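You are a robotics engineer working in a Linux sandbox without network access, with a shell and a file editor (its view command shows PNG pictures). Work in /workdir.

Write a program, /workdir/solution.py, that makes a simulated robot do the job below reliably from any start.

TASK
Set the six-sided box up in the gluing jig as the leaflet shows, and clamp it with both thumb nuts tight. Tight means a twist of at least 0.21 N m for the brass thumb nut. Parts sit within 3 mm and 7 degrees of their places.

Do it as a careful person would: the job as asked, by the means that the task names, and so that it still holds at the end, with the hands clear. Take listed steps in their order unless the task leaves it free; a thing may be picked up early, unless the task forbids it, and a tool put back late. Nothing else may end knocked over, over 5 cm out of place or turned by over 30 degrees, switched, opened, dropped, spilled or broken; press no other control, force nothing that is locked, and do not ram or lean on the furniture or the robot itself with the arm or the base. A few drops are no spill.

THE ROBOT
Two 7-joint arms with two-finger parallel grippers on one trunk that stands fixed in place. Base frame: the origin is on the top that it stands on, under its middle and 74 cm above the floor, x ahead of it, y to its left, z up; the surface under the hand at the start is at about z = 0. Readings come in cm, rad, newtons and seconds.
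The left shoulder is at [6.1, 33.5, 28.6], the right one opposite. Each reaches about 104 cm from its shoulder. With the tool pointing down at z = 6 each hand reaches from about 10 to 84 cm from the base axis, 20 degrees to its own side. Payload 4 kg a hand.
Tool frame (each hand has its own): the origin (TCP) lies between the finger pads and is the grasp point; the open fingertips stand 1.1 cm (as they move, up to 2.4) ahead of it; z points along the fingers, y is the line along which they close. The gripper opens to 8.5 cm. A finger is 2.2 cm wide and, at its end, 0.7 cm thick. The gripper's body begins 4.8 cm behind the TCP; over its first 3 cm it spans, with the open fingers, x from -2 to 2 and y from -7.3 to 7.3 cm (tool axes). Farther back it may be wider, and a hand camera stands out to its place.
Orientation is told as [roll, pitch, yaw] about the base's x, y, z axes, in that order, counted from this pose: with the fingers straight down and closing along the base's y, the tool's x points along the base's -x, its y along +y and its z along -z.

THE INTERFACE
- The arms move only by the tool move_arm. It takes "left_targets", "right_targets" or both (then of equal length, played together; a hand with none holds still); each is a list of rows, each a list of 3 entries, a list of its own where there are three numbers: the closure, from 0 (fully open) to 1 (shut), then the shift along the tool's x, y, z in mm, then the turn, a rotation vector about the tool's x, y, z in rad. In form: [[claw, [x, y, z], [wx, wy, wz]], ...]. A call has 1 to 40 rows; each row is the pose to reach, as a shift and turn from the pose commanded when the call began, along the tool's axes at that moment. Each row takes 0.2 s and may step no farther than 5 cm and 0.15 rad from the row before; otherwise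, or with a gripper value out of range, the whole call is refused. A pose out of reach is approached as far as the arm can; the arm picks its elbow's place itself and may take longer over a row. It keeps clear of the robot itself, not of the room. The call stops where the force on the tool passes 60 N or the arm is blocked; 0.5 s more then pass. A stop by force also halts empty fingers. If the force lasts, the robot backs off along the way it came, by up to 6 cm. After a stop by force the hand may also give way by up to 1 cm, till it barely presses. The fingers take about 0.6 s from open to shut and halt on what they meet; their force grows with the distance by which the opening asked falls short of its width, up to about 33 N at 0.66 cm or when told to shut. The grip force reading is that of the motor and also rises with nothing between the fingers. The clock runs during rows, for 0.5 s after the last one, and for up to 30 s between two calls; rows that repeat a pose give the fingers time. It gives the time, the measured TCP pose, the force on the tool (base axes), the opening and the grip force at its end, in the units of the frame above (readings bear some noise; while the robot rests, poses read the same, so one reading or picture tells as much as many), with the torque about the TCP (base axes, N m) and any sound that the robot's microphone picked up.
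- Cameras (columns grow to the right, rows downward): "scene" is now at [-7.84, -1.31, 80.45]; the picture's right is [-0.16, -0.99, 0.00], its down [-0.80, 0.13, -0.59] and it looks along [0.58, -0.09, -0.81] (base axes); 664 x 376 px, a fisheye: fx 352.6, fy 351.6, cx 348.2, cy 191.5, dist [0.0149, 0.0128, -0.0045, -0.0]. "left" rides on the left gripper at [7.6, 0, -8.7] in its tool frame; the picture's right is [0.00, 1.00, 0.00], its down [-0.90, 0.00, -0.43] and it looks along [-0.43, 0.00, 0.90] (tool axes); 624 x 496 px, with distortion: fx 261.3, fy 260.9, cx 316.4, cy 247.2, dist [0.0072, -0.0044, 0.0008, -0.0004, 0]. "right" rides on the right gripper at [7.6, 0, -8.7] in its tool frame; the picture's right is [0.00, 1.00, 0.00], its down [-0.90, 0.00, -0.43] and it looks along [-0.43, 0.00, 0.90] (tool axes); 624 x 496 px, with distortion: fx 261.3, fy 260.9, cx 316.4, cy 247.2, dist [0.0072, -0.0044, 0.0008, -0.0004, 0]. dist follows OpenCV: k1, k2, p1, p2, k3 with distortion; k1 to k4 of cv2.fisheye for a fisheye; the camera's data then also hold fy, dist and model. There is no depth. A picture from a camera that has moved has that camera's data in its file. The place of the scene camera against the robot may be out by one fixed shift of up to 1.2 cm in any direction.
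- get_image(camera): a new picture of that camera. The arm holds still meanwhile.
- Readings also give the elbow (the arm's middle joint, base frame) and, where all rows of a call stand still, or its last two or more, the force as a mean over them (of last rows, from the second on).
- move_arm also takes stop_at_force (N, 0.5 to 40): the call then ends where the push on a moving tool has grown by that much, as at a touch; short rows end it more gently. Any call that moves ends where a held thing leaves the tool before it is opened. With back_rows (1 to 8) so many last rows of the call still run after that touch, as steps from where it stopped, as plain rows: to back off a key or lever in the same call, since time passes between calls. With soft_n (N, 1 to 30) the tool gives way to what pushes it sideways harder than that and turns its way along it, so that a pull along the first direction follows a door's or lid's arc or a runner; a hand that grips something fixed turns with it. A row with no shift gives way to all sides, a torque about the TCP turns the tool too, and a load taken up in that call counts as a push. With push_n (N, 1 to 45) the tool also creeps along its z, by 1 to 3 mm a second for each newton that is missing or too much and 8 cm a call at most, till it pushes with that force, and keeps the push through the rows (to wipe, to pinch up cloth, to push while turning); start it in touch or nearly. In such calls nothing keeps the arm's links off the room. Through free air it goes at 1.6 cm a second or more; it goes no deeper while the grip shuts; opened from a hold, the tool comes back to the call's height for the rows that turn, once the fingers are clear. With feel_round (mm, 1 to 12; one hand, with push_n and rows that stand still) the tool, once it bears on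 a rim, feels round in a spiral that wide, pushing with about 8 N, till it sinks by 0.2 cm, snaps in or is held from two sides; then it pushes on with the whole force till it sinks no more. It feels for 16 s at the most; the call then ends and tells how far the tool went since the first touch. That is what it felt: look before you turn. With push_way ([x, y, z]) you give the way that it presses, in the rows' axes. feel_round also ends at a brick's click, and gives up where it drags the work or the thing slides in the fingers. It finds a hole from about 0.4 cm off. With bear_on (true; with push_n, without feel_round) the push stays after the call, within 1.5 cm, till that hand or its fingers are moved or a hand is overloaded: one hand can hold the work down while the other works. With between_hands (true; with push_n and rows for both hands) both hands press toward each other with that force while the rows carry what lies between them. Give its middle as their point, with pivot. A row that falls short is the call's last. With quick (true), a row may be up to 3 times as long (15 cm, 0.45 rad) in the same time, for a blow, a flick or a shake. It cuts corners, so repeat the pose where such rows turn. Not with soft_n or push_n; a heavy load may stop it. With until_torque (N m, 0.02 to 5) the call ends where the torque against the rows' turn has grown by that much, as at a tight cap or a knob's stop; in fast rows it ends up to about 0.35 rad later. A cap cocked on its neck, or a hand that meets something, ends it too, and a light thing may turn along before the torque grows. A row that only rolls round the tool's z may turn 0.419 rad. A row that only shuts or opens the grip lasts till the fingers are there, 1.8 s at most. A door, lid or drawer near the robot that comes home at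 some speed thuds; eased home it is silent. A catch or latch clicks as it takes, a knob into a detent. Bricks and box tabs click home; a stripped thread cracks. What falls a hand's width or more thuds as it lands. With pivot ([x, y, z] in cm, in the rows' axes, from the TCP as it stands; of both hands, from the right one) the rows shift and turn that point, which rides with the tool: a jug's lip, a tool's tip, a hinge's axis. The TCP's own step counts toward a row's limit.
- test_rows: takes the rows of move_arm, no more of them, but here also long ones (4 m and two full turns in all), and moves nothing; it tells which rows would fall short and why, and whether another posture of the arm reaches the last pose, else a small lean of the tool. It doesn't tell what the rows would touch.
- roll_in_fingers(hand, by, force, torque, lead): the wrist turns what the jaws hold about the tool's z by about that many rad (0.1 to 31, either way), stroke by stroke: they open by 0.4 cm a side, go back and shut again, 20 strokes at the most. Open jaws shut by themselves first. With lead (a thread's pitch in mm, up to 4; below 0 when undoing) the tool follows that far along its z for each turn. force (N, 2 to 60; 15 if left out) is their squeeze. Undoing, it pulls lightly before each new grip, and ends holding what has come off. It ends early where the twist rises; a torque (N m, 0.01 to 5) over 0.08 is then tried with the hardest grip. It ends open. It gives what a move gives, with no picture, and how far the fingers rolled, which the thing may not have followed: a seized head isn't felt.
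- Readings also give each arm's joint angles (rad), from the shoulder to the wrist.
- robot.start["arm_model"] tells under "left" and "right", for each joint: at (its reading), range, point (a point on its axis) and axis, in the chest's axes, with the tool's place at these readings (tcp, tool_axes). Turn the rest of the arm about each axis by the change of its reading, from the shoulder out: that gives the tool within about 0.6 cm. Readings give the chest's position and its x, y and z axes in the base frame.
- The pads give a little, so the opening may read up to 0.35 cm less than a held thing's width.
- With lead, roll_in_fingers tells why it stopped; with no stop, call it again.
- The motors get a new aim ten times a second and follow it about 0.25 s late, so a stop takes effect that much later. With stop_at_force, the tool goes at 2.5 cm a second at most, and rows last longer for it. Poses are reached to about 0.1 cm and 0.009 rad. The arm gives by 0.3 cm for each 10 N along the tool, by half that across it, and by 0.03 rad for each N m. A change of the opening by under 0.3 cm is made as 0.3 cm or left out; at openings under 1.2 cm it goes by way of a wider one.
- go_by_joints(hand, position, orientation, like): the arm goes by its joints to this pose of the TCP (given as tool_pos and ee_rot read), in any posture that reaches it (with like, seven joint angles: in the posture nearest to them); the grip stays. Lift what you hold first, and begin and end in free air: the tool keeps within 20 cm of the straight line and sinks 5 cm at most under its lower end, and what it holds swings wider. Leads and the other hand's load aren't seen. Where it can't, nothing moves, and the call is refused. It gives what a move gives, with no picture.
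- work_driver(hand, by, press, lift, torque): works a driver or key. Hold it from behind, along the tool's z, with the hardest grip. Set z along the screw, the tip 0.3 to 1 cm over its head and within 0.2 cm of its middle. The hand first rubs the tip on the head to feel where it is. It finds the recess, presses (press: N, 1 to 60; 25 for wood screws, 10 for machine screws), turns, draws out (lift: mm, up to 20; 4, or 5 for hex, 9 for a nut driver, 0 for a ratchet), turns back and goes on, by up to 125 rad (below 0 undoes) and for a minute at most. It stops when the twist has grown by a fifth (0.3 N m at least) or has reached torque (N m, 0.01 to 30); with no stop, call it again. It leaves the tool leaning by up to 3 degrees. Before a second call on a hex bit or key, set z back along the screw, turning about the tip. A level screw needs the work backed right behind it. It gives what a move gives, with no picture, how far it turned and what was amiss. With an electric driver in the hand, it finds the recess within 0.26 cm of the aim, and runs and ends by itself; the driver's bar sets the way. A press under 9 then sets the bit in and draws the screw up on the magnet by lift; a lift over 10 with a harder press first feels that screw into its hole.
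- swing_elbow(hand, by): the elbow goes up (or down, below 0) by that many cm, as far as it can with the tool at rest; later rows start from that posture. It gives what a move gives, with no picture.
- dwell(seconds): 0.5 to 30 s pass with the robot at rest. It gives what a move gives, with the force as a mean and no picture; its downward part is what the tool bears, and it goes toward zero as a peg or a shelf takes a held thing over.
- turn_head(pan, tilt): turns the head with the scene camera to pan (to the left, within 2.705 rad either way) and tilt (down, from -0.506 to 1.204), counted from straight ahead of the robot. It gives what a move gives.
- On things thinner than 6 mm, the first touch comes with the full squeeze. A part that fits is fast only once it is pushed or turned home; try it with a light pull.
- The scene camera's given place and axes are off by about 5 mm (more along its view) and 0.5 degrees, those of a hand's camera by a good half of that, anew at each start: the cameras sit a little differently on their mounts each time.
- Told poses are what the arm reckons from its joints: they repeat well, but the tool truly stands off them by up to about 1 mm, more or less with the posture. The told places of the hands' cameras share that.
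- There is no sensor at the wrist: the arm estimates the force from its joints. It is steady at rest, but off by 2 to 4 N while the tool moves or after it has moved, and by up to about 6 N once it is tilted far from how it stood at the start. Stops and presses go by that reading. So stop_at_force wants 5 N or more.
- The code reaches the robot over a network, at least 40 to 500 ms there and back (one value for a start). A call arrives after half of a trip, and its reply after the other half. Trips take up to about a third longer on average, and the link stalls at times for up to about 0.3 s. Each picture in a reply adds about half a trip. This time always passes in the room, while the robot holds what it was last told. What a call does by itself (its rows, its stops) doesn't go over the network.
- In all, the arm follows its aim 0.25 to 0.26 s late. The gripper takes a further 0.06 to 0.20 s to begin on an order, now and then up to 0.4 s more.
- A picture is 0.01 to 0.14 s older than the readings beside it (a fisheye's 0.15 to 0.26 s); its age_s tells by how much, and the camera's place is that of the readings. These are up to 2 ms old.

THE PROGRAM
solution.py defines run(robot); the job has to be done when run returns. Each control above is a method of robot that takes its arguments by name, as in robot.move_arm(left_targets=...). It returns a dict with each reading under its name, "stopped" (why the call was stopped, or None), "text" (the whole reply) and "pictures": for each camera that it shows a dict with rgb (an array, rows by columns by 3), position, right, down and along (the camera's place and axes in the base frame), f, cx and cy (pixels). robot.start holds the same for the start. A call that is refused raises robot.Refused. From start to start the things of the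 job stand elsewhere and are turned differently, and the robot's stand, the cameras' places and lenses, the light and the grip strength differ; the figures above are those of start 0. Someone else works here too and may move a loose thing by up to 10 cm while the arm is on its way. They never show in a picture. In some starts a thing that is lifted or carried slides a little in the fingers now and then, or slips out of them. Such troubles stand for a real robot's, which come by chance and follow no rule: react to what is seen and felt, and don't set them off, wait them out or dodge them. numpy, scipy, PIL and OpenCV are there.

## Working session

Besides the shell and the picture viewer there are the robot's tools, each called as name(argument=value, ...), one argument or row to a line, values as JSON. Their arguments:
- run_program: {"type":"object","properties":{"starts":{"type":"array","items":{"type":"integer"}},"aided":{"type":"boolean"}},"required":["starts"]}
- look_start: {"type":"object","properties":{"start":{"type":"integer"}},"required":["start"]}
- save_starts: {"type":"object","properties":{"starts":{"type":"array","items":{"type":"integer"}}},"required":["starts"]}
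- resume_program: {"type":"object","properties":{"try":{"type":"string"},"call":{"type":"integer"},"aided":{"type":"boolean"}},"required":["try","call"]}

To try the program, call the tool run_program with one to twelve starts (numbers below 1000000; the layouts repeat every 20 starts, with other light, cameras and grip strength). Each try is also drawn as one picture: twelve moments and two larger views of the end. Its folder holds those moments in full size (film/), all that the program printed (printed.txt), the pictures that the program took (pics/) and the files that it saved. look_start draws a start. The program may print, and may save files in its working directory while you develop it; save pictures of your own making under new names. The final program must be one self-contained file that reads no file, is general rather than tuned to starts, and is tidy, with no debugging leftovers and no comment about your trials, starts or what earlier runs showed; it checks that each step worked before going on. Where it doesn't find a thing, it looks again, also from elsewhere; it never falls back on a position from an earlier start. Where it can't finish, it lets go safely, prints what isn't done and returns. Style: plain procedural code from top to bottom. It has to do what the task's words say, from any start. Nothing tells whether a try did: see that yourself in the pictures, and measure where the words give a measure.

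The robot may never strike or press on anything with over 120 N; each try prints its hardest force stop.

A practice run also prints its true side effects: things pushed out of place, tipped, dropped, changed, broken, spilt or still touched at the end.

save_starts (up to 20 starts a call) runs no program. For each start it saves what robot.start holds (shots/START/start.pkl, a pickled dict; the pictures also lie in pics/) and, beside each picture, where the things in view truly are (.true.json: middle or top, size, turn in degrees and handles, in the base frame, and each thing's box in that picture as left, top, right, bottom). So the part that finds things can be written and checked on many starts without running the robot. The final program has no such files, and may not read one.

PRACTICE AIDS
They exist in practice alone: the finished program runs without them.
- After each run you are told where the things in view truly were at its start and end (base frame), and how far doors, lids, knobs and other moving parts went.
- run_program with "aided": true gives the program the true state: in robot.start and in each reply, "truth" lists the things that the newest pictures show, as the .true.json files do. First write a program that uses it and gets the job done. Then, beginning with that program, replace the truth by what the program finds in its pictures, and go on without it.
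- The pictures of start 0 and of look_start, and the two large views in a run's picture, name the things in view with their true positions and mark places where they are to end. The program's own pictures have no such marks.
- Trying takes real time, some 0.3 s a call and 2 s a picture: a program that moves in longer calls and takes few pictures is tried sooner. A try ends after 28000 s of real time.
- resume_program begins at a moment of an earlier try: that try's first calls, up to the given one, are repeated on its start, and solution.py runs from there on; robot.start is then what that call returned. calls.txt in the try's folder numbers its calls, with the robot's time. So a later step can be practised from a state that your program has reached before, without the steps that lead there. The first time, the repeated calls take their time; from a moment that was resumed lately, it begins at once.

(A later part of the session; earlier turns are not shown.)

```bash
cd /workdir && ls -la . src runs && cat build.sh && cat src/a_geo.py
```

```text
.:
total 160
drwxr-xr-x  9 agent agent  4096 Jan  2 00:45 .
drwxr-xr-x 22 root  root   4096 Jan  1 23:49 ..
drwxr-xr-x  2 agent agent  4096 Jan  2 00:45 __pycache__
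-rwxr-xr-x  1 agent agent   135 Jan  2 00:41 build.sh
-rw-r--r--  1 agent agent   768 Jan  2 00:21 jigfit.npy
-rw-r--r--  1 agent agent  1344 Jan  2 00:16 lib0.py
-rw-r--r--  1 agent agent  2506 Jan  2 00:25 lib1.py
-rw-r--r--  1 agent agent  1053 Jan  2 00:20 m1.py
-rw-r--r--  1 agent agent  1267 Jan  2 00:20 m2.py
-rw-r--r--  1 agent agent   787 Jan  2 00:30 m3.py
-rw-r--r--  1 agent agent  1550 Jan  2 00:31 m4.py
-rw-r--r--  1 agent agent  3009 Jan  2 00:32 m5.py
-rw-r--r--  1 agent agent  2347 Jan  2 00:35 m6.py
-rw-r--r--  1 agent agent  1311 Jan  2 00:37 m7.py
-rw-r--r--  1 agent agent   176 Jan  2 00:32 ml.npy
-rw-r--r--  1 agent agent  1106 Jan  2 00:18 mont.py
drwxr-xr-x  2 agent agent  4096 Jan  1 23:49 pics
drwxr-xr-x  5 agent agent  4096 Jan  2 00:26 runs
drwxr-xr-x 22 agent agent  4096 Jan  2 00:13 shots
-rw-r--r--  1 agent agent   437 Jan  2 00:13 showtruth.py
-rw-r--r--  1 agent agent 52737 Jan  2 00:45 solution.py
drwxr-xr-x  2 agent agent  4096 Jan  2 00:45 src
drwxr-xr-x  3 agent agent  4096 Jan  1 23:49 start0
-rw-r--r--  1 agent agent  1113 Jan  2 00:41 t1.py
-rw-r--r--  1 agent agent  2129 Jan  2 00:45 t2.py
drwxr-xr-x  2 agent agent  4096 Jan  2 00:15 v
-rw-r--r--  1 agent agent  4233 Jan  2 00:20 vis0.py

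runs:
total 20
drwxr-xr-x 5 agent agent 4096 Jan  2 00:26 .
drwxr-xr-x 9 agent agent 4096 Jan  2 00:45 ..
drwxr-xr-x 4 agent agent 4096 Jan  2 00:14 002_start0
drwxr-xr-x 4 agent agent 4096 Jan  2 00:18 003_start0
drwxr-xr-x 4 agent agent 4096 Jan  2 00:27 004_start0

src:
total 80
drwxr-xr-x 2 agent agent  4096 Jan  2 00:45 .
drwxr-xr-x 9 agent agent  4096 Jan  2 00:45 ..
-rw-r--r-- 1 agent agent  8768 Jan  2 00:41 a_geo.py
-rw-r--r-- 1 agent agent 12317 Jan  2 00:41 b_arm.py
-rw-r--r-- 1 agent agent  8736 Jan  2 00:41 c_see.py
-rw-r--r-- 1 agent agent  8533 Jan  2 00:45 d_find.py
-rw-r--r-- 1 agent agent  4010 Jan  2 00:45 dev.py
-rw-r--r-- 1 agent agent  8158 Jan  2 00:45 e_move.py
-rw-r--r-- 1 agent agent  6225 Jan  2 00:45 f_job.py
#!/bin/sh
# build.sh [extra dev files]
cd /workdir/src; cat [a-h]_*.py "$@" > ../solution.py; cd ..; python3 -m py_compile solution.py
"""Sets the six-sided box up in the gluing jig and clamps it with both thumb nuts.

The leaflet's order: six walls, six corner blocks, bottom board, pressing pad, clamp bar, two nuts.
Every part is found by fitting its edges to pictures of the hand cameras, measured again in the
fingers, set in its place by feel and then checked by eye.

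Lengths are in cm and angles in degrees (joints in rad). A pose is a 4 x 4 matrix. Once the jig is
found, poses are told in its frame: the origin on the bench under its middle, x away from the robot,
the studs along y.
"""
import functools
import itertools

import cv2
import numpy as np
from numpy.linalg import inv, norm
from scipy.spatial.transform import Rotation


# ---------------------------------------------------------------- geometry

def frame(x=0.0, y=0.0, z=0.0, yaw=0.0, pitch=0.0, roll=0.0):
    pose = np.eye(4)
    pose[:3, :3] = Rotation.from_euler("xyz", [roll, pitch, yaw], degrees=True).as_matrix()
    pose[:3, 3] = x, y, z
    return pose


def twist(vector):
    """The pose given by a shift and a rotation vector."""
    pose = np.eye(4)
    pose[:3, :3] = cv2.Rodrigues(np.array(vector[3:], float))[0]
    pose[:3, 3] = vector[:3]
    return pose


def untwist(pose):
    return np.r_[pose[:3, 3], Rotation.from_matrix(pose[:3, :3]).as_rotvec()]


def moved(pose, points):
    return np.asarray(points, float) @ pose[:3, :3].T + pose[:3, 3]


def raised(pose, by):
    return frame(z=by) @ pose


def gap(one, other):
    """How far two poses are apart: the distance and the angle."""
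    step = untwist(inv(one) @ other)
    return norm(step[:3]), np.degrees(norm(step[3:]))


def box(x, y, z):
    """A box from its ranges, as its middle's pose and its half sizes."""
    low, high = np.array([x, y, z], float).T
    return frame(*(low + high) / 2), (high - low) / 2


def placed(pose, boxes):
    return [(pose @ middle, half) for middle, half in boxes]


def corners(boxes):
    signs = np.array(list(itertools.product((-1, 1), repeat=3)))
    return np.vstack([moved(middle, signs * half) for middle, half in boxes])


def skin(boxes, step=0.7):
    """Points all over the faces of boxes."""
    points = []
    for middle, half in boxes:
        axes = [np.linspace(-1, 1, int(2 * size / step) + 2) for size in half]
        grid = np.stack(np.meshgrid(*axes), -1).reshape(-1, 3)
        points.append(moved(middle, grid[np.abs(grid).max(1) == 1] * half))
    return np.vstack(points)


def distance(points, boxes):
    """Each point's distance from the nearest box, below 0 inside one."""
    nearest = np.full(len(points), 99.0)
    for middle, half in boxes:
        out = np.abs((points - middle[:3, 3]) @ middle[:3, :3]) - half
        nearest = np.minimum(nearest, norm(np.maximum(out, 0), axis=1) + np.minimum(out.max(1), 0))
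    return nearest


def polygon(radius, sides):
    turn = np.arange(sides) * 2 * np.pi / sides
    return radius * np.c_[np.cos(turn), np.sin(turn)]


def hexagon(half_width):
    return polygon(half_width / np.cos(np.pi / 6), 6)


def oblong(half_x, half_y):
    return np.array([(half_x, half_y), (-half_x, half_y), (-half_x, -half_y), (half_x, -half_y)])


def hex_boxes(half_width, z):
    side = half_width * np.tan(np.pi / 6)
    slab = box((-side, side), (-half_width, half_width), z)
    return [(frame(yaw=yaw) @ slab[0], slab[1]) for yaw in (0, 60, 120)]


def solid(layers, step):
    """Samples of the edges of a solid whose outline is given at several heights.

    A row holds a point, the edge's direction and the normals of the two faces that meet there.
    """
    rings = [np.c_[outline, np.full(len(outline), z)] for z, outline in layers]
    count = len(rings[0])
    sides = [np.cross(np.roll(low, -1, 0) - low, high - low) for low, high in zip(rings, rings[1:])]
    faces = [np.tile([0, 0, -1.0], (count, 1))] + [side / norm(side, axis=1)[:, None] for side in sides]
    faces.append(-faces[0])
    lines = [(ring[i], ring[(i + 1) % count], faces[k][i], faces[k + 1][i])
             for k, ring in enumerate(rings) for i in range(count)]
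    lines += [(rings[k][i], rings[k + 1][i], faces[k + 1][i - 1], faces[k + 1][i])
              for k in range(len(sides)) for i in range(count)]
    rows = []
    for start, end, one, other in lines:
        length = norm(end - start)
        number = max(1, round(length / step))
        rows += [np.r_[start + (end - start) * (i + 0.5) / number, (end - start) / length, one, other]
                 for i in range(number)]
    return np.array(rows)


def rim(outline, z, step, facing=1):
    """Samples of an outline that shows from above (or from below, with facing -1)."""
    rows = solid([(z - 1, outline), (z, outline)], step)
    rows = rows[rows[:, 2] == z]
    rows[:, 6:9] = rows[:, 9:12] = 0, 0, facing
    return rows


def turned(pose, rows):
    """Edge samples carried to a pose."""
    rows = (rows.reshape(-1, 3) @ pose[:3, :3].T).reshape(-1, 12)
    rows[:, :3] += pose[:3, 3]
    return rows


# ---------------------------------------------------------------- the jig, the parts and the bench

STUD_Y, STUD_TOP, WALL_TOP = 9.8, 11.2, 5.7
SIDES = [frame(yaw=30 + 60 * k) for k in range(6)]
TIPS = [frame(yaw=60 * k) for k in range(6)]

JIG_EDGES = np.vstack(
    [rim(hexagon(4.83), 2.6, 0.7), rim(oblong(10, 12.5), 1.2, 2.5)]
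    + [turned(side @ frame(5.845), rim(oblong(0.38, 1.22), 2.6, 0.7)) for side in SIDES]
    + [turned(frame(y=y), rim(polygon(radius, sides), z, 1))
       for y in (-STUD_Y, STUD_Y) for radius, sides, z in ((0.3, 6, STUD_TOP), (0.82, 12, 8.95))])


def block_outline(apex):
    tip = -apex - 0.75
    return np.array([(0.9, 0.9), (0.5, 1.3), (tip, 1.3), (-apex, 0), (tip, -1.3), (0.5, -1.3), (0.9, -0.9)])


def holes(radius, height, places=(0,)):
    return np.vstack([turned(frame(x), rim(polygon(radius, 12), z, 1, facing))
                      for x in places for z, facing in ((0, -1), (height, 1))])


# A part's frame lies in the middle of its foot (a block's at its hole, with the notch toward -x).
EDGES = {
    "wall": solid([(0, oblong(2.85, 0.15)), (4.5, oblong(2.85, 0.15))], 0.3),
    "block": np.vstack([solid([(0, block_outline(1.2)), (5.05, block_outline(1.2)),
                               (5.5, block_outline(0.98))], 0.4), holes(0.4, 5.5)]),
    "board": solid([(0, hexagon(5.3)), (0.3, hexagon(5.3))], 0.5),
    "pad": np.vstack([solid([(0, hexagon(5.2)), (0.9, hexagon(5.2))], 0.6), rim(polygon(1.78, 20), 2.9, 1)]),
    "bar": np.vstack([solid([(0, oblong(11.5, 1.3)), (1.3, oblong(11.5, 1.3))], 0.6),
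                      holes(0.45, 1.3, (-STUD_Y, STUD_Y))]),
    "nut": np.vstack([solid([(0, polygon(1.485, 24)), (1.7, polygon(1.485, 24))], 0.45), holes(0.4, 1.7)]),
}
BOXES = {
    "wall": [box((-2.85, 2.85), (-0.15, 0.15), (0, 4.5))],
    "block": [box((-1.95, 0.9), (-1.3, 1.3), (0, 5.5))],
    "board": hex_boxes(5.3, (0, 0.3)),
    "pad": hex_boxes(5.2, (0, 0.9)) + hex_boxes(1.7, (0.9, 2.9)),
    "bar": [box((-11.5, 11.5), (-1.3, 1.3), (0, 1.3))],
    "nut": hex_boxes(1.4, (0, 1.7)),
}
SEATS = {
    "wall": [side @ frame(5.15, 0, 1.2, yaw=90) for side in SIDES],
    "block": [tip @ frame(7.4, 0, 1.2) for tip in TIPS],
    "board": [frame(z=WALL_TOP)],
    "pad": [frame(z=6.0)],
    "bar": [frame(z=8.9, yaw=90)],
    "nut": [frame(0, y, 10.2) for y in (-STUD_Y, STUD_Y)],
}
HAND = {"wall": "left", "block": "right", "board": "left", "pad": "left", "bar": "right", "nut": "right"}
OTHER = {"left": "right", "right": "left"}

# What is fixed to the bench with the jig, as zones to keep out of.
BENCH_TOP = [box((-44, 40), (-65, 120), (-20, 0))]
JIG_BOXES = (
    [box((-10, 10), (-12.5, 12.5), (0, 1.2))] + hex_boxes(4.9, (1.2, 2.6))
    + [(side @ frame(5.8, 0, 1.9), np.array([0.45, 1.2, 0.7])) for side in SIDES]
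    + [(tip @ frame(7.4, 0, 2.9), np.array([0.35, 0.35, 1.7])) for tip in TIPS]
    + [box((-r, r), (y - r, y + r), (1.2, top))
       for y in (-STUD_Y, STUD_Y) for r, top in ((0.8, 9), (0.4, STUD_TOP))])
ROOM_BOXES = [
    box((-8.1, 14.1), (17, 22), (0, 2)),                                        # rack of the walls
    box((-6.2, -1.8), (30, 37), (0, 2)),                                        # holder of the board
    (frame(16, pitch=29) @ frame(4, 0, 15.3), np.array([4, 21.3, 15.3])),       # leaflet
    box((24, 36), (-21.3, 21.3), (0, 15)),                                      # its stand
    box((-11, 19), (44.3, 120), (0, 12)),                                       # the neighbouring kit
    box((17, 37), (68, 120), (0, 27)),                                          # its leaflet
    box((-60, 60), (-90, -63), (0, 150)),                                       # side wall
    box((37.3, 60), (-90, 120), (0, 150)),                                      # back wall
]
```

```bash
cd /workdir && cat src/b_arm.py src/c_see.py
```

```text
# ---------------------------------------------------------------- what is known while the job runs

STATE = {}


def begin(robot):
    STATE.clear()
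    STATE.update(robot=robot, reading=robot.start, model=robot.start["arm_model"],
                 chest=np.array(robot.start["chest position"], float), jig_known=False,
                 loose={kind: [] for kind in SEATS}, seated={kind: {} for kind in SEATS})
    for hand in OTHER:
        STATE[hand] = {"jig": np.eye(4), "mount_error": np.eye(4), "aim": None, "load": None, "bench_colour": None,
                       "opening": reading(hand, "width")}
        STATE[hand]["mount"] = inv(tool(hand)) @ camera_pose(robot.start["pictures"][hand])


def reading(hand, name):
    return STATE["reading"][f"{hand}_{name}"]


def command(control, **arguments):
    """Calls a control of the robot, keeps its readings and tells why it stopped, if it did."""
    try:
        STATE["reading"] = getattr(STATE["robot"], control)(**arguments)
    except STATE["robot"].Refused as refusal:
        return f"refused: {refusal}"
    return STATE["reading"]["stopped"]


def obstacles(without=None):
    """The boxes of all that stands on the bench, the robot's own feet included."""
    feet = [box((-10, 6), (-5.5, 5.5), (0, 90))]
    feet += [box((1.2, 10.8), (y - 4.8, y + 4.8), (0, 24)) for y in (-33, 33)]
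    boxes = placed(inv(STATE["right"]["jig"]), feet)
    if STATE["jig_known"]:
        boxes += JIG_BOXES + ROOM_BOXES
    for kind in SEATS:
        for pose in STATE["loose"][kind] + list(STATE["seated"][kind].values()):
            if pose is not without:
                boxes += placed(pose, BOXES[kind])
    return boxes


# ---------------------------------------------------------------- the arms

DOWN = np.diag([-1.0, 1.0, -1.0, 1.0])
JOINT_LIMITS = np.array([2.8, 2.0, 2.8, 2.43, 2.0, 1.92, 2.8])


def tool_at(x, y, z, heading, lean=0.0):
    """A pose of the tool with the fingers down. Its camera looks toward the heading; lean tips the wrist that way."""
    return frame(x, y, z, yaw=heading, pitch=lean) @ DOWN


def tool(hand):
    told = frame(*reading(hand, "tool_pos"), *np.degrees(reading(hand, "ee_rot"))[::-1]) @ DOWN
    return inv(STATE[hand]["jig"]) @ told


def joints(hand):
    return np.array(reading(hand, "joint angles"), float)


def forward(hand, angles):
    """The tool's pose at these joint angles, and a point and the direction of each joint's axis."""
    model = STATE["model"][hand]
    pose = inv(STATE[hand]["jig"])
    pose[:3, 3] += pose[:3, :3] @ STATE["chest"]
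    points, axes = [], []
    for axis, point, turn in zip(np.array(model["axis"]), np.array(model["point"]), angles - model["at"]):
        points.append(moved(pose, point))
        axes.append(pose[:3, :3] @ axis)
        step = twist(np.r_[0, 0, 0, axis / norm(axis) * turn])
        step[:3, 3] = point - step[:3, :3] @ point
        pose = pose @ step
    end = np.eye(4)
    end[:3, :3], end[:3, 3] = np.transpose(model["tool_axes"]), model["tcp"]
    return pose @ end, np.array(points), np.array(axes)


def posture(hand, pose):
    """Joint angles for a pose with the elbow upright over the line from shoulder to wrist, or None."""
    told = STATE[hand]["jig"] @ pose
    out = moved(told, [0, 0, -31]) - STATE["chest"] - STATE["model"][hand]["point"][1]
    if not 25 < norm(out) < 72:
        return None
    swing = np.arctan2(out[1], out[0]) * np.sign(STATE["model"][hand]["axis"][0][2])
    elbow = np.arccos((out @ out - 42.1 ** 2 - 31.4 ** 2) / (2 * 42.1 * 31.4))
    shoulder = np.arccos(out[2] / norm(out)) - np.arcsin(31.4 * np.sin(elbow) / norm(out))
    angles = np.array([swing, shoulder, 0, elbow, 0, 0, 0])
    _, _, axes = forward(hand, angles)
    forearm = axes[4] * np.sign(axes[4] @ (inv(STATE[hand]["jig"])[:3, :3] @ out + [0, 0, -20]))
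    bend = np.cross(forearm, pose[:3, 2])
    angles[4] = np.arctan(np.cross(axes[5], bend) @ axes[4] / (axes[5] @ bend + 1e-9))
    angles[5] = np.arctan2(forward(hand, angles)[2][5] @ bend, forearm @ pose[:3, 2])
    reached, _, axes = forward(hand, angles)
    angles[6] = np.arctan2(np.cross(reached[:3, 0], pose[:3, 0]) @ axes[6], reached[:3, 0] @ pose[:3, 0])
    for _ in range(20):
        reached, points, axes = forward(hand, angles)
        turn = cv2.Rodrigues(pose[:3, :3] @ reached[:3, :3].T)[0].ravel()
        error = np.r_[(pose - reached)[:3, 3] / 30, turn]
        if np.abs(error).max() < 2e-3:
            return angles if np.all(np.abs(angles) < JOINT_LIMITS) else None
        slopes = np.r_[np.cross(axes, reached[:3, 3] - points).T / 30, axes.T]
        slopes[:, 2] *= 0.05
        angles += slopes.T @ np.linalg.solve(slopes @ slopes.T + 2e-4 * np.eye(6), error)
    return None


def fingertip(opening):
    """How far the fingertips stand ahead of the tool's origin."""
    return np.sqrt(5.75 ** 2 - (opening / 2 - 0.55) ** 2) - 3.3


@functools.lru_cache(maxsize=None)
def fingers(opening):
    """The boxes of the fingers and their linkage in the tool's frame."""
    inner, tip = opening / 2, fingertip(opening)
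    knuckle = np.interp(opening, [0, 2.6, 4.3, 8.5], [5.7, 6.1, 6.3, 6.4]), np.interp(opening, [0, 8.5], [-6.2, -8.7])
    boxes = [box((-1.1, 1.1), (inner, inner + 0.75), (tip - 0.7, tip)),
             box((-1.1, 1.1), (inner, inner + 1.3), (tip - 4.2, tip - 0.7)),
             box((-1.4, 1.4), (inner, inner + 3.1), (tip - 5.5, tip - 4.2))]
    for start, end, half_width in (((inner + 2.5, tip - 5), knuckle, 1.2), ((inner + 0.7, tip - 4.6), (1.3, -7.7), 1.95)):
        (y, z), (dy, dz) = np.add(start, end) / 2, np.subtract(end, start)
        boxes.append((frame(0, y, z, roll=np.degrees(np.arctan2(dz, dy))),
                      np.array([half_width, np.hypot(dy, dz) / 2 + 0.4, 0.65])))
    return boxes + placed(frame(yaw=180), boxes)


@functools.lru_cache(maxsize=None)
def hand_balls(opening):
    """The hand as balls (x, y, z, radius) in the tool's frame: fingers, body, camera and wrist."""
    points = skin(fingers(opening))
    body = [(0, -2, -8.3, 2.3), (0, 2, -8.3, 2.3), (0, 0, -12.5, 4.5), (-3.8, 0, -10.2, 2.9), (8.3, 0, -10, 2.6),
            (5.2, 0, -11.8, 1.6), (0, 0, -17, 4.5), (5, -2, -17.5, 3.2), (5, 2, -17.5, 3.2), (0, 0, -22, 4.8),
            (0, 0, -27, 5), (0, 0, -31, 6)]
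    return np.vstack([np.c_[points, np.zeros(len(points))], body])


def arm_balls(hand, angles):
    _, points, _ = forward(hand, angles)
    line = np.vstack([np.linspace(points[1], points[3], 9), np.linspace(points[3], points[5], 7)])
    return np.c_[line, np.full(len(line), 5.5)]


def clearance(hand, pose, opening, boxes, angles=None):
    """The least distance of the hand from the boxes; with joint angles, of the arm and from the other arm too."""
    balls = hand_balls(round(opening, 1)).copy()
    balls[:, :3] = moved(pose, balls[:, :3])
    near = [one for one in boxes if norm(one[0][:3, 3] - pose[:3, 3]) < norm(one[1]) + 14]
    thin = balls[:, 3] == 0
    least = distance(balls[thin, :3], near).min()
    thick = balls[~thin] if angles is None else np.vstack([balls[~thin], arm_balls(hand, angles)[3:]])
    least = min(least, (distance(thick[:, :3], boxes) - thick[:, 3]).min())
    return min(least, (thick[:, 2] - thick[:, 3]).min())


def arms_apart(hand, pose, angles):
    """The least distance between this arm, in the given posture, and the other one as it stands."""
    both = []
    for side, at, posed in ((hand, pose, angles), (OTHER[hand], tool(OTHER[hand]), joints(OTHER[hand]))):
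        balls = np.vstack([hand_balls(0.0)[-12:], (0, 0, -3, 6)])
        balls[:, :3] = moved(at, balls[:, :3])
        both.append(np.vstack([balls, arm_balls(side, posed)]))
    one, other = both
    return (norm(one[:, None, :3] - other[:, :3], axis=2) - one[:, None, 3] - other[:, 3]).min()


def aim(hand):
    """The pose that the hand was last told to take."""
    told = STATE[hand]["aim"]
    return tool(hand) if told is None else inv(STATE[hand]["jig"]) @ told


def play(hand, poses, **options):
    """Runs poses as rows of move_arm and tells why the arm stopped, if it did."""
    claw = 1 - min(STATE[hand]["opening"], 8.5) / 8.5
    for first in range(0, len(poses), 40):
        chunk = poses[first:first + 40]
        back = inv(aim(hand))
        steps = [untwist(back @ pose) for pose in chunk]
        rows = [[claw, (step[:3] * 10).tolist(), step[3:].tolist()] for step in steps]
        stopped = command("move_arm", **{f"{hand}_targets": rows}, **options)
        lost = stopped or gap(tool(hand), chunk[-1])[0] > 1
        STATE[hand]["aim"] = None if lost else STATE[hand]["jig"] @ chunk[-1]
        STATE[hand]["astray"] = bool(lost or STATE[hand].get("astray"))
        if lost:
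            return stopped or "fell short"
    return None


def line(start, end, pace, turn=7.0):
    """Poses on the straight way from one pose to another, at most pace and turn apart."""
    length, angle = gap(start, end)
    step = untwist(inv(start) @ end)
    count = int(max(length / pace, angle / turn)) + 1
    return [start @ twist(step * k / count) for k in range(1, count + 1)]


def slide(hand, pose, pace=2.0, **options):
    return play(hand, line(aim(hand), pose, pace) + [pose], **options)


def set_opening(hand, opening):
    STATE[hand]["opening"] = opening
    play(hand, [aim(hand)] * 2)
    return reading(hand, "width")


def jump(hand, pose, angles):
    """Goes by the joints to a pose and a posture."""
    told = STATE[hand]["jig"] @ pose
    orientation = Rotation.from_matrix((told @ DOWN)[:3, :3]).as_euler("xyz")
    stopped = command("go_by_joints", hand=hand, position=told[:3, 3].tolist(), orientation=orientation.tolist(),
                      like=angles.tolist())
    STATE[hand].update(aim=None if stopped else told, astray=bool(stopped))
    return stopped


def route(hand, pose, level):
    """A way to a pose that first rises to a level, crosses over by the joints and then sinks, with its clearance."""
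    start = aim(hand)
    top_start, top_end = (raised(one, max(0, level - one[2, 3])) for one in (start, pose))
    first = joints(hand) if top_start[2, 3] == start[2, 3] else posture(hand, top_start)
    last = posture(hand, top_end)
    if first is None or last is None or np.abs(first - joints(hand))[4:].max() > 1:
        return -99, []
    sweep = [first + (last - first) * k / 16 for k in range(17)]
    across = [forward(hand, angles)[0] for angles in sweep]
    boxes, load = obstacles(), STATE[hand]["load"]
    least = 99
    for at, angles in zip(across[1:], sweep[1:]):
        least = min(least, clearance(hand, at, reading(hand, "width"), boxes, angles), arms_apart(hand, at, angles))
        if load:
            least = min(least, distance(skin(placed(at @ load["grip"], BOXES[load["kind"]]), 1.0), boxes).min())
    steps = np.array([gap(one, other) for one, other in zip(across, across[1:])]).max(0)
    count = int(max(steps[0] / 3.2, steps[1] / 7) * 16) + 1
    shares = np.cumsum(np.r_[0.4, 0.8, np.ones(count - 1), 0.8, 0.4])
    poses = line(start, top_start, 3) if top_start[2, 3] > start[2, 3] else []
    for share in shares / shares[-1]:
        error = untwist(inv(across[0]) @ top_start) * (1 - share) + untwist(inv(across[-1]) @ top_end) * share
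        poses.append(forward(hand, first + (last - first) * share)[0] @ twist(error))
    return least, poses + line(top_end, pose, 3)


def travel(hand, pose):
    """Takes the hand to a pose in free air, over all that is in the way. Tells whether it got there."""
    angles = posture(hand, pose)
    if angles is None:
        return False
    best = (-99, [])
    for level in (0, 15, 19, 23, 28, 34, 42):
        best = max(best, route(hand, pose, level), key=lambda way: way[0])
        if best[0] > 1.2:
            break
    if best[0] < 0.2:
        return False
    load = STATE[hand]["load"]
    if play(hand, best[1]) not in (None, "fell short") or (load and not still_held(hand)):
        return False
    off = gap(tool(hand), pose)
    if STATE[hand]["astray"] or off[0] > 0.15 or off[1] > 0.7 or np.abs(joints(hand) - angles)[[2, 3, 6]].max() > 0.3:
        return jump(hand, pose, angles) is None
    return True


def still_held(hand):
    return abs(reading(hand, "width") - STATE[hand]["load"]["width"]) < max(0.12, 0.2 * STATE[hand]["load"]["width"])


# ---------------------------------------------------------------- pictures

def camera_pose(picture):
    pose = np.eye(4)
    axes = np.transpose([picture["right"], picture["down"], picture["along"]])
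    pose[:3, :3], pose[:3, 3] = Rotation.from_matrix(axes).as_matrix(), picture["position"]
    return pose


def look(hand):
    return as_view(hand, STATE["robot"].get_image(camera=hand)["pictures"][hand], reading(hand, "width"))


def as_view(hand, picture, opening):
    """A picture with what the fitting needs: its lens, the slopes of its colours and where the fingers hide things."""
    image = np.asarray(picture["rgb"], np.float32)
    view = {"hand": hand, "told": camera_pose(picture), "image": cv2.GaussianBlur(image, (0, 0), 0.6),
            "lens": (picture["f"], picture["fy"], picture["cx"], picture["cy"], *picture["dist"][:4])}
    soft = cv2.GaussianBlur(image, (0, 0), 1.0)
    dx, dy = (cv2.Sobel(soft, cv2.CV_32F, *order, scale=1 / 8) for order in ((1, 0), (0, 1)))
    view["slopes"] = cv2.GaussianBlur(np.dstack([dx * dx, dx * dy, dy * dy]).reshape(*dx.shape[:2], 3, 3).sum(3),
                                      (0, 0), 0.7)
    view["free"] = np.zeros(image.shape[:2], np.float32)
    view["free"][4:int(picture["cy"] + 0.62 * picture["fy"]), 4:-4] = 999
    into_camera = inv(STATE[hand]["mount"] @ STATE[hand]["mount_error"])
    shadows = [moved(into_camera, corners([(middle, half + 0.12)])) for middle, half in fingers(round(opening, 1))]
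    for points in sorted(shadows, key=lambda one: -norm(one, axis=1).min()):
        hull = cv2.convexHull(np.round(to_pixels(view, points)).astype(np.int32))
        cv2.fillConvexPoly(view["free"], hull, float(norm(points, axis=1).min()))
    return view


def eye(view):
    """Where the camera truly was."""
    return inv(STATE[view["hand"]]["jig"]) @ view["told"] @ STATE[view["hand"]]["mount_error"]


def tool_of(view):
    return inv(STATE[view["hand"]]["jig"]) @ view["told"] @ inv(STATE[view["hand"]]["mount"])


def to_pixels(view, points):
    """Points in the camera's frame as columns and rows."""
    fx, fy, cx, cy, k1, k2, p1, p2 = view["lens"]
    depth = np.maximum(points[..., 2], 0.5)
    x, y = points[..., 0] / depth, points[..., 1] / depth
    r2 = np.minimum(x * x + y * y, 3)
    gain = 1 + r2 * (k1 + r2 * k2)
    return np.stack([fx * (x * gain + 2 * p1 * x * y + p2 * (r2 + 2 * x * x)) + cx,
                     fy * (y * gain + 2 * p2 * x * y + p1 * (r2 + 2 * y * y)) + cy], -1)


def sample(image, pixels):
    column = np.clip(pixels[..., 0] + 0.5, 0, image.shape[1] - 1).astype(int)
    return image[np.clip(pixels[..., 1] + 0.5, 0, image.shape[0] - 1).astype(int), column]


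def in_sight(view, points, rows):
    """For edge samples in the camera's frame: their pixels, their normals there and which of them show."""
    pixels = to_pixels(view, points)
    along = rows[:, 3:5] * points[..., 2:] - points[..., :2] * rows[:, 5:6]
    across = along[..., ::-1] * [1, -1] / (norm(along, axis=-1, keepdims=True) + 1e-9)
    one, other = (points * rows[:, 6:9]).sum(-1) < 0, (points * rows[:, 9:12]).sum(-1) < 0
    bend = (rows[:, 6:9] * rows[:, 9:12]).sum(1)
    rounded = (bend > 0.9) & (np.abs(rows[:, 6:9] - rows[:, 9:12]).max(1) > 1e-3)
    facing = np.where(rounded, one != other, (one | other) & ((bend < 0.99) | (np.abs(bend) > 0.9999)))
    free = (norm(points, axis=-1) < sample(view["free"], pixels)) & (points[..., 2] > 1)
    return pixels, across, facing & free, facing


def nearest_edges(view, pixels, across, reach):
    """Looks across each sample for the steepest change of colour: how far off it is, and whether there is one."""
    steps = np.arange(-reach - 1, reach + 1.01, 0.5)
    profile = 0
    for side in (-1.2, 0, 1.2):
        spots = (pixels + side * across[:, ::-1] * [1, -1])[:, None] + steps[:, None] * across[:, None]
        profile = profile + cv2.remap(view["image"], spots.astype(np.float32), None, cv2.INTER_LINEAR) / 3
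    slope, steps = norm(profile[:, 2:] - profile[:, :-2], axis=2), steps[2:-2]
    before, here, after = slope[:, :-2], slope[:, 1:-1], slope[:, 2:]
    peaks = np.where((here >= before) & (here >= after) & (here > 3.5), np.sqrt(here), 0)
    best = np.arange(len(pixels)), np.argmax(peaks * np.exp(-(steps / reach) ** 2), 1)
    bow = np.minimum(before[best] - 2 * here[best] + after[best], -1e-6)
    return steps[best[1]] + 0.25 * (before[best] - after[best]) / bow, peaks[best] > 0


def fit(views, edges, pose, slack, pivot=None, reaches=(4, 2.5, 1.5, 1.5), mount_slack=(0,) * 6):
    """Moves a shape from its guessed pose till its edges lie on those of the pictures.

    slack tells how far it may be off, along and about the pivot's axes. Gives the pose, the share of
    its visible edges that were found and the change of the camera's mount.
    """
    pivot = frame(*pose[:3, 3]) if pivot is None else pivot
    sigma = np.r_[slack[:3], np.radians(slack[3:]), mount_slack[:3], np.radians(mount_slack[3:])]
    free, change = np.flatnonzero(sigma), np.zeros(12)
    eyes, rest = [eye(view) for view in views], inv(pivot) @ pose

    def relative(camera, change):
        return inv(camera @ twist(change[6:])) @ pivot @ twist(change[:6]) @ rest

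    def misses(change):
        return np.concatenate([((to_pixels(view, moved(relative(camera, change), points)) - target) * across).sum(1)
                               for view, camera, points, target, across in matches])

    for reach in reaches:
        matches, visible = [], 0
        for view, camera in zip(views, eyes):
            rows = turned(relative(camera, change), edges)
            pixels, across, shown, _ = in_sight(view, rows[:, :3], rows)
            if shown.any():
                pixels, across, visible = pixels[shown], across[shown], visible + shown.sum()
                shift, found = nearest_edges(view, pixels, across, reach)
                matches.append((view, camera, edges[shown][found, :3],
                                (pixels + shift[:, None] * across)[found], across[found]))
        if visible < 8:
            return pose, 0.0, np.eye(4)
        for _ in range(3):
            error = misses(change)
            slopes = np.transpose([(misses(change + 1e-4 * np.eye(12)[k]) - error) / 1e-4 for k in free])
            weighted = slopes.T * 4 / (1 + (3.5 * error / reach) ** 2)
            change[free] -= np.linalg.solve(weighted @ slopes + np.diag(sigma[free] ** -2.0),
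                                            weighted @ error + change[free] / sigma[free] ** 2)
    return pivot @ twist(change[:6]) @ rest, (np.abs(misses(change)) < 0.8).sum() / visible, twist(change[6:])


def scan(view, edges, pose, shifts):
    """How well the picture's edges match a shape at a pose, for each of many shifts of it."""
    into_camera = inv(eye(view))
    rows = turned(into_camera @ pose, edges)
    scores = []
    for chunk in np.array_split(shifts @ into_camera[:3, :3].T, len(shifts) // 1500 + 1):
        pixels, across, shown, facing = in_sight(view, rows[:, :3] + chunk[:, None], rows)
        xx, xy, yy = np.moveaxis(sample(view["slopes"], pixels), -1, 0)
        steep = xx * across[..., 0] ** 2 + 2 * xy * across[..., 0] * across[..., 1] + yy * across[..., 1] ** 2
        strength = np.maximum(np.sqrt(np.abs(steep)) - np.sqrt(np.abs(xx + yy - steep)), 0)
        scores.append((shown * strength / (strength + 5)).sum(1) / np.maximum(shown.sum(1), 0.5 * facing.sum(1) + 1))
    return np.concatenate(scores)


def thinned(edges, count=140):
    return edges[np.random.default_rng(0).permutation(len(edges))[:count]]


def grid(xs, ys, zs=(0,)):
    return np.stack(np.meshgrid(xs, ys, zs), -1).reshape(-1, 3).astype(float)


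def span(reach, step):
    count = int(reach / step)
    return np.arange(-count, count + 1) * step


def tinted(view, tint):
    """Where the picture may show a material, judged by its colour against the bench's."""
    if tint not in view:
        bench = STATE[view["hand"]]["bench_colour"]
        red, green, blue = np.moveaxis(np.log((cv2.GaussianBlur(view["image"], (0, 0), 1) + 4) / (bench + 4)), -1, 0)
        warm, yellow = red - green, green - blue
        mask = {"red": (warm > 0.45) & (yellow < 0.25),
                "brass": (yellow > 0.5) | ((green > 0.3) & (yellow > 0.15) & (warm < 0.08)),
                "green": (warm < -0.04) & (yellow > 0.02) & (yellow < 0.3) | (green < -0.45) & (warm < 0.05),
                "wood": (yellow > 0.15) & (warm > -0.02) & (warm < 0.4) & (green > -0.3),
                "card": (yellow > 0.06) & (yellow < 0.32) & (warm > 0) & (warm < 0.25)}[tint]
        view[tint] = cv2.morphologyEx(mask.astype(np.uint8), cv2.MORPH_CLOSE, np.ones((5, 5))) > 0
    return view[tint]
```

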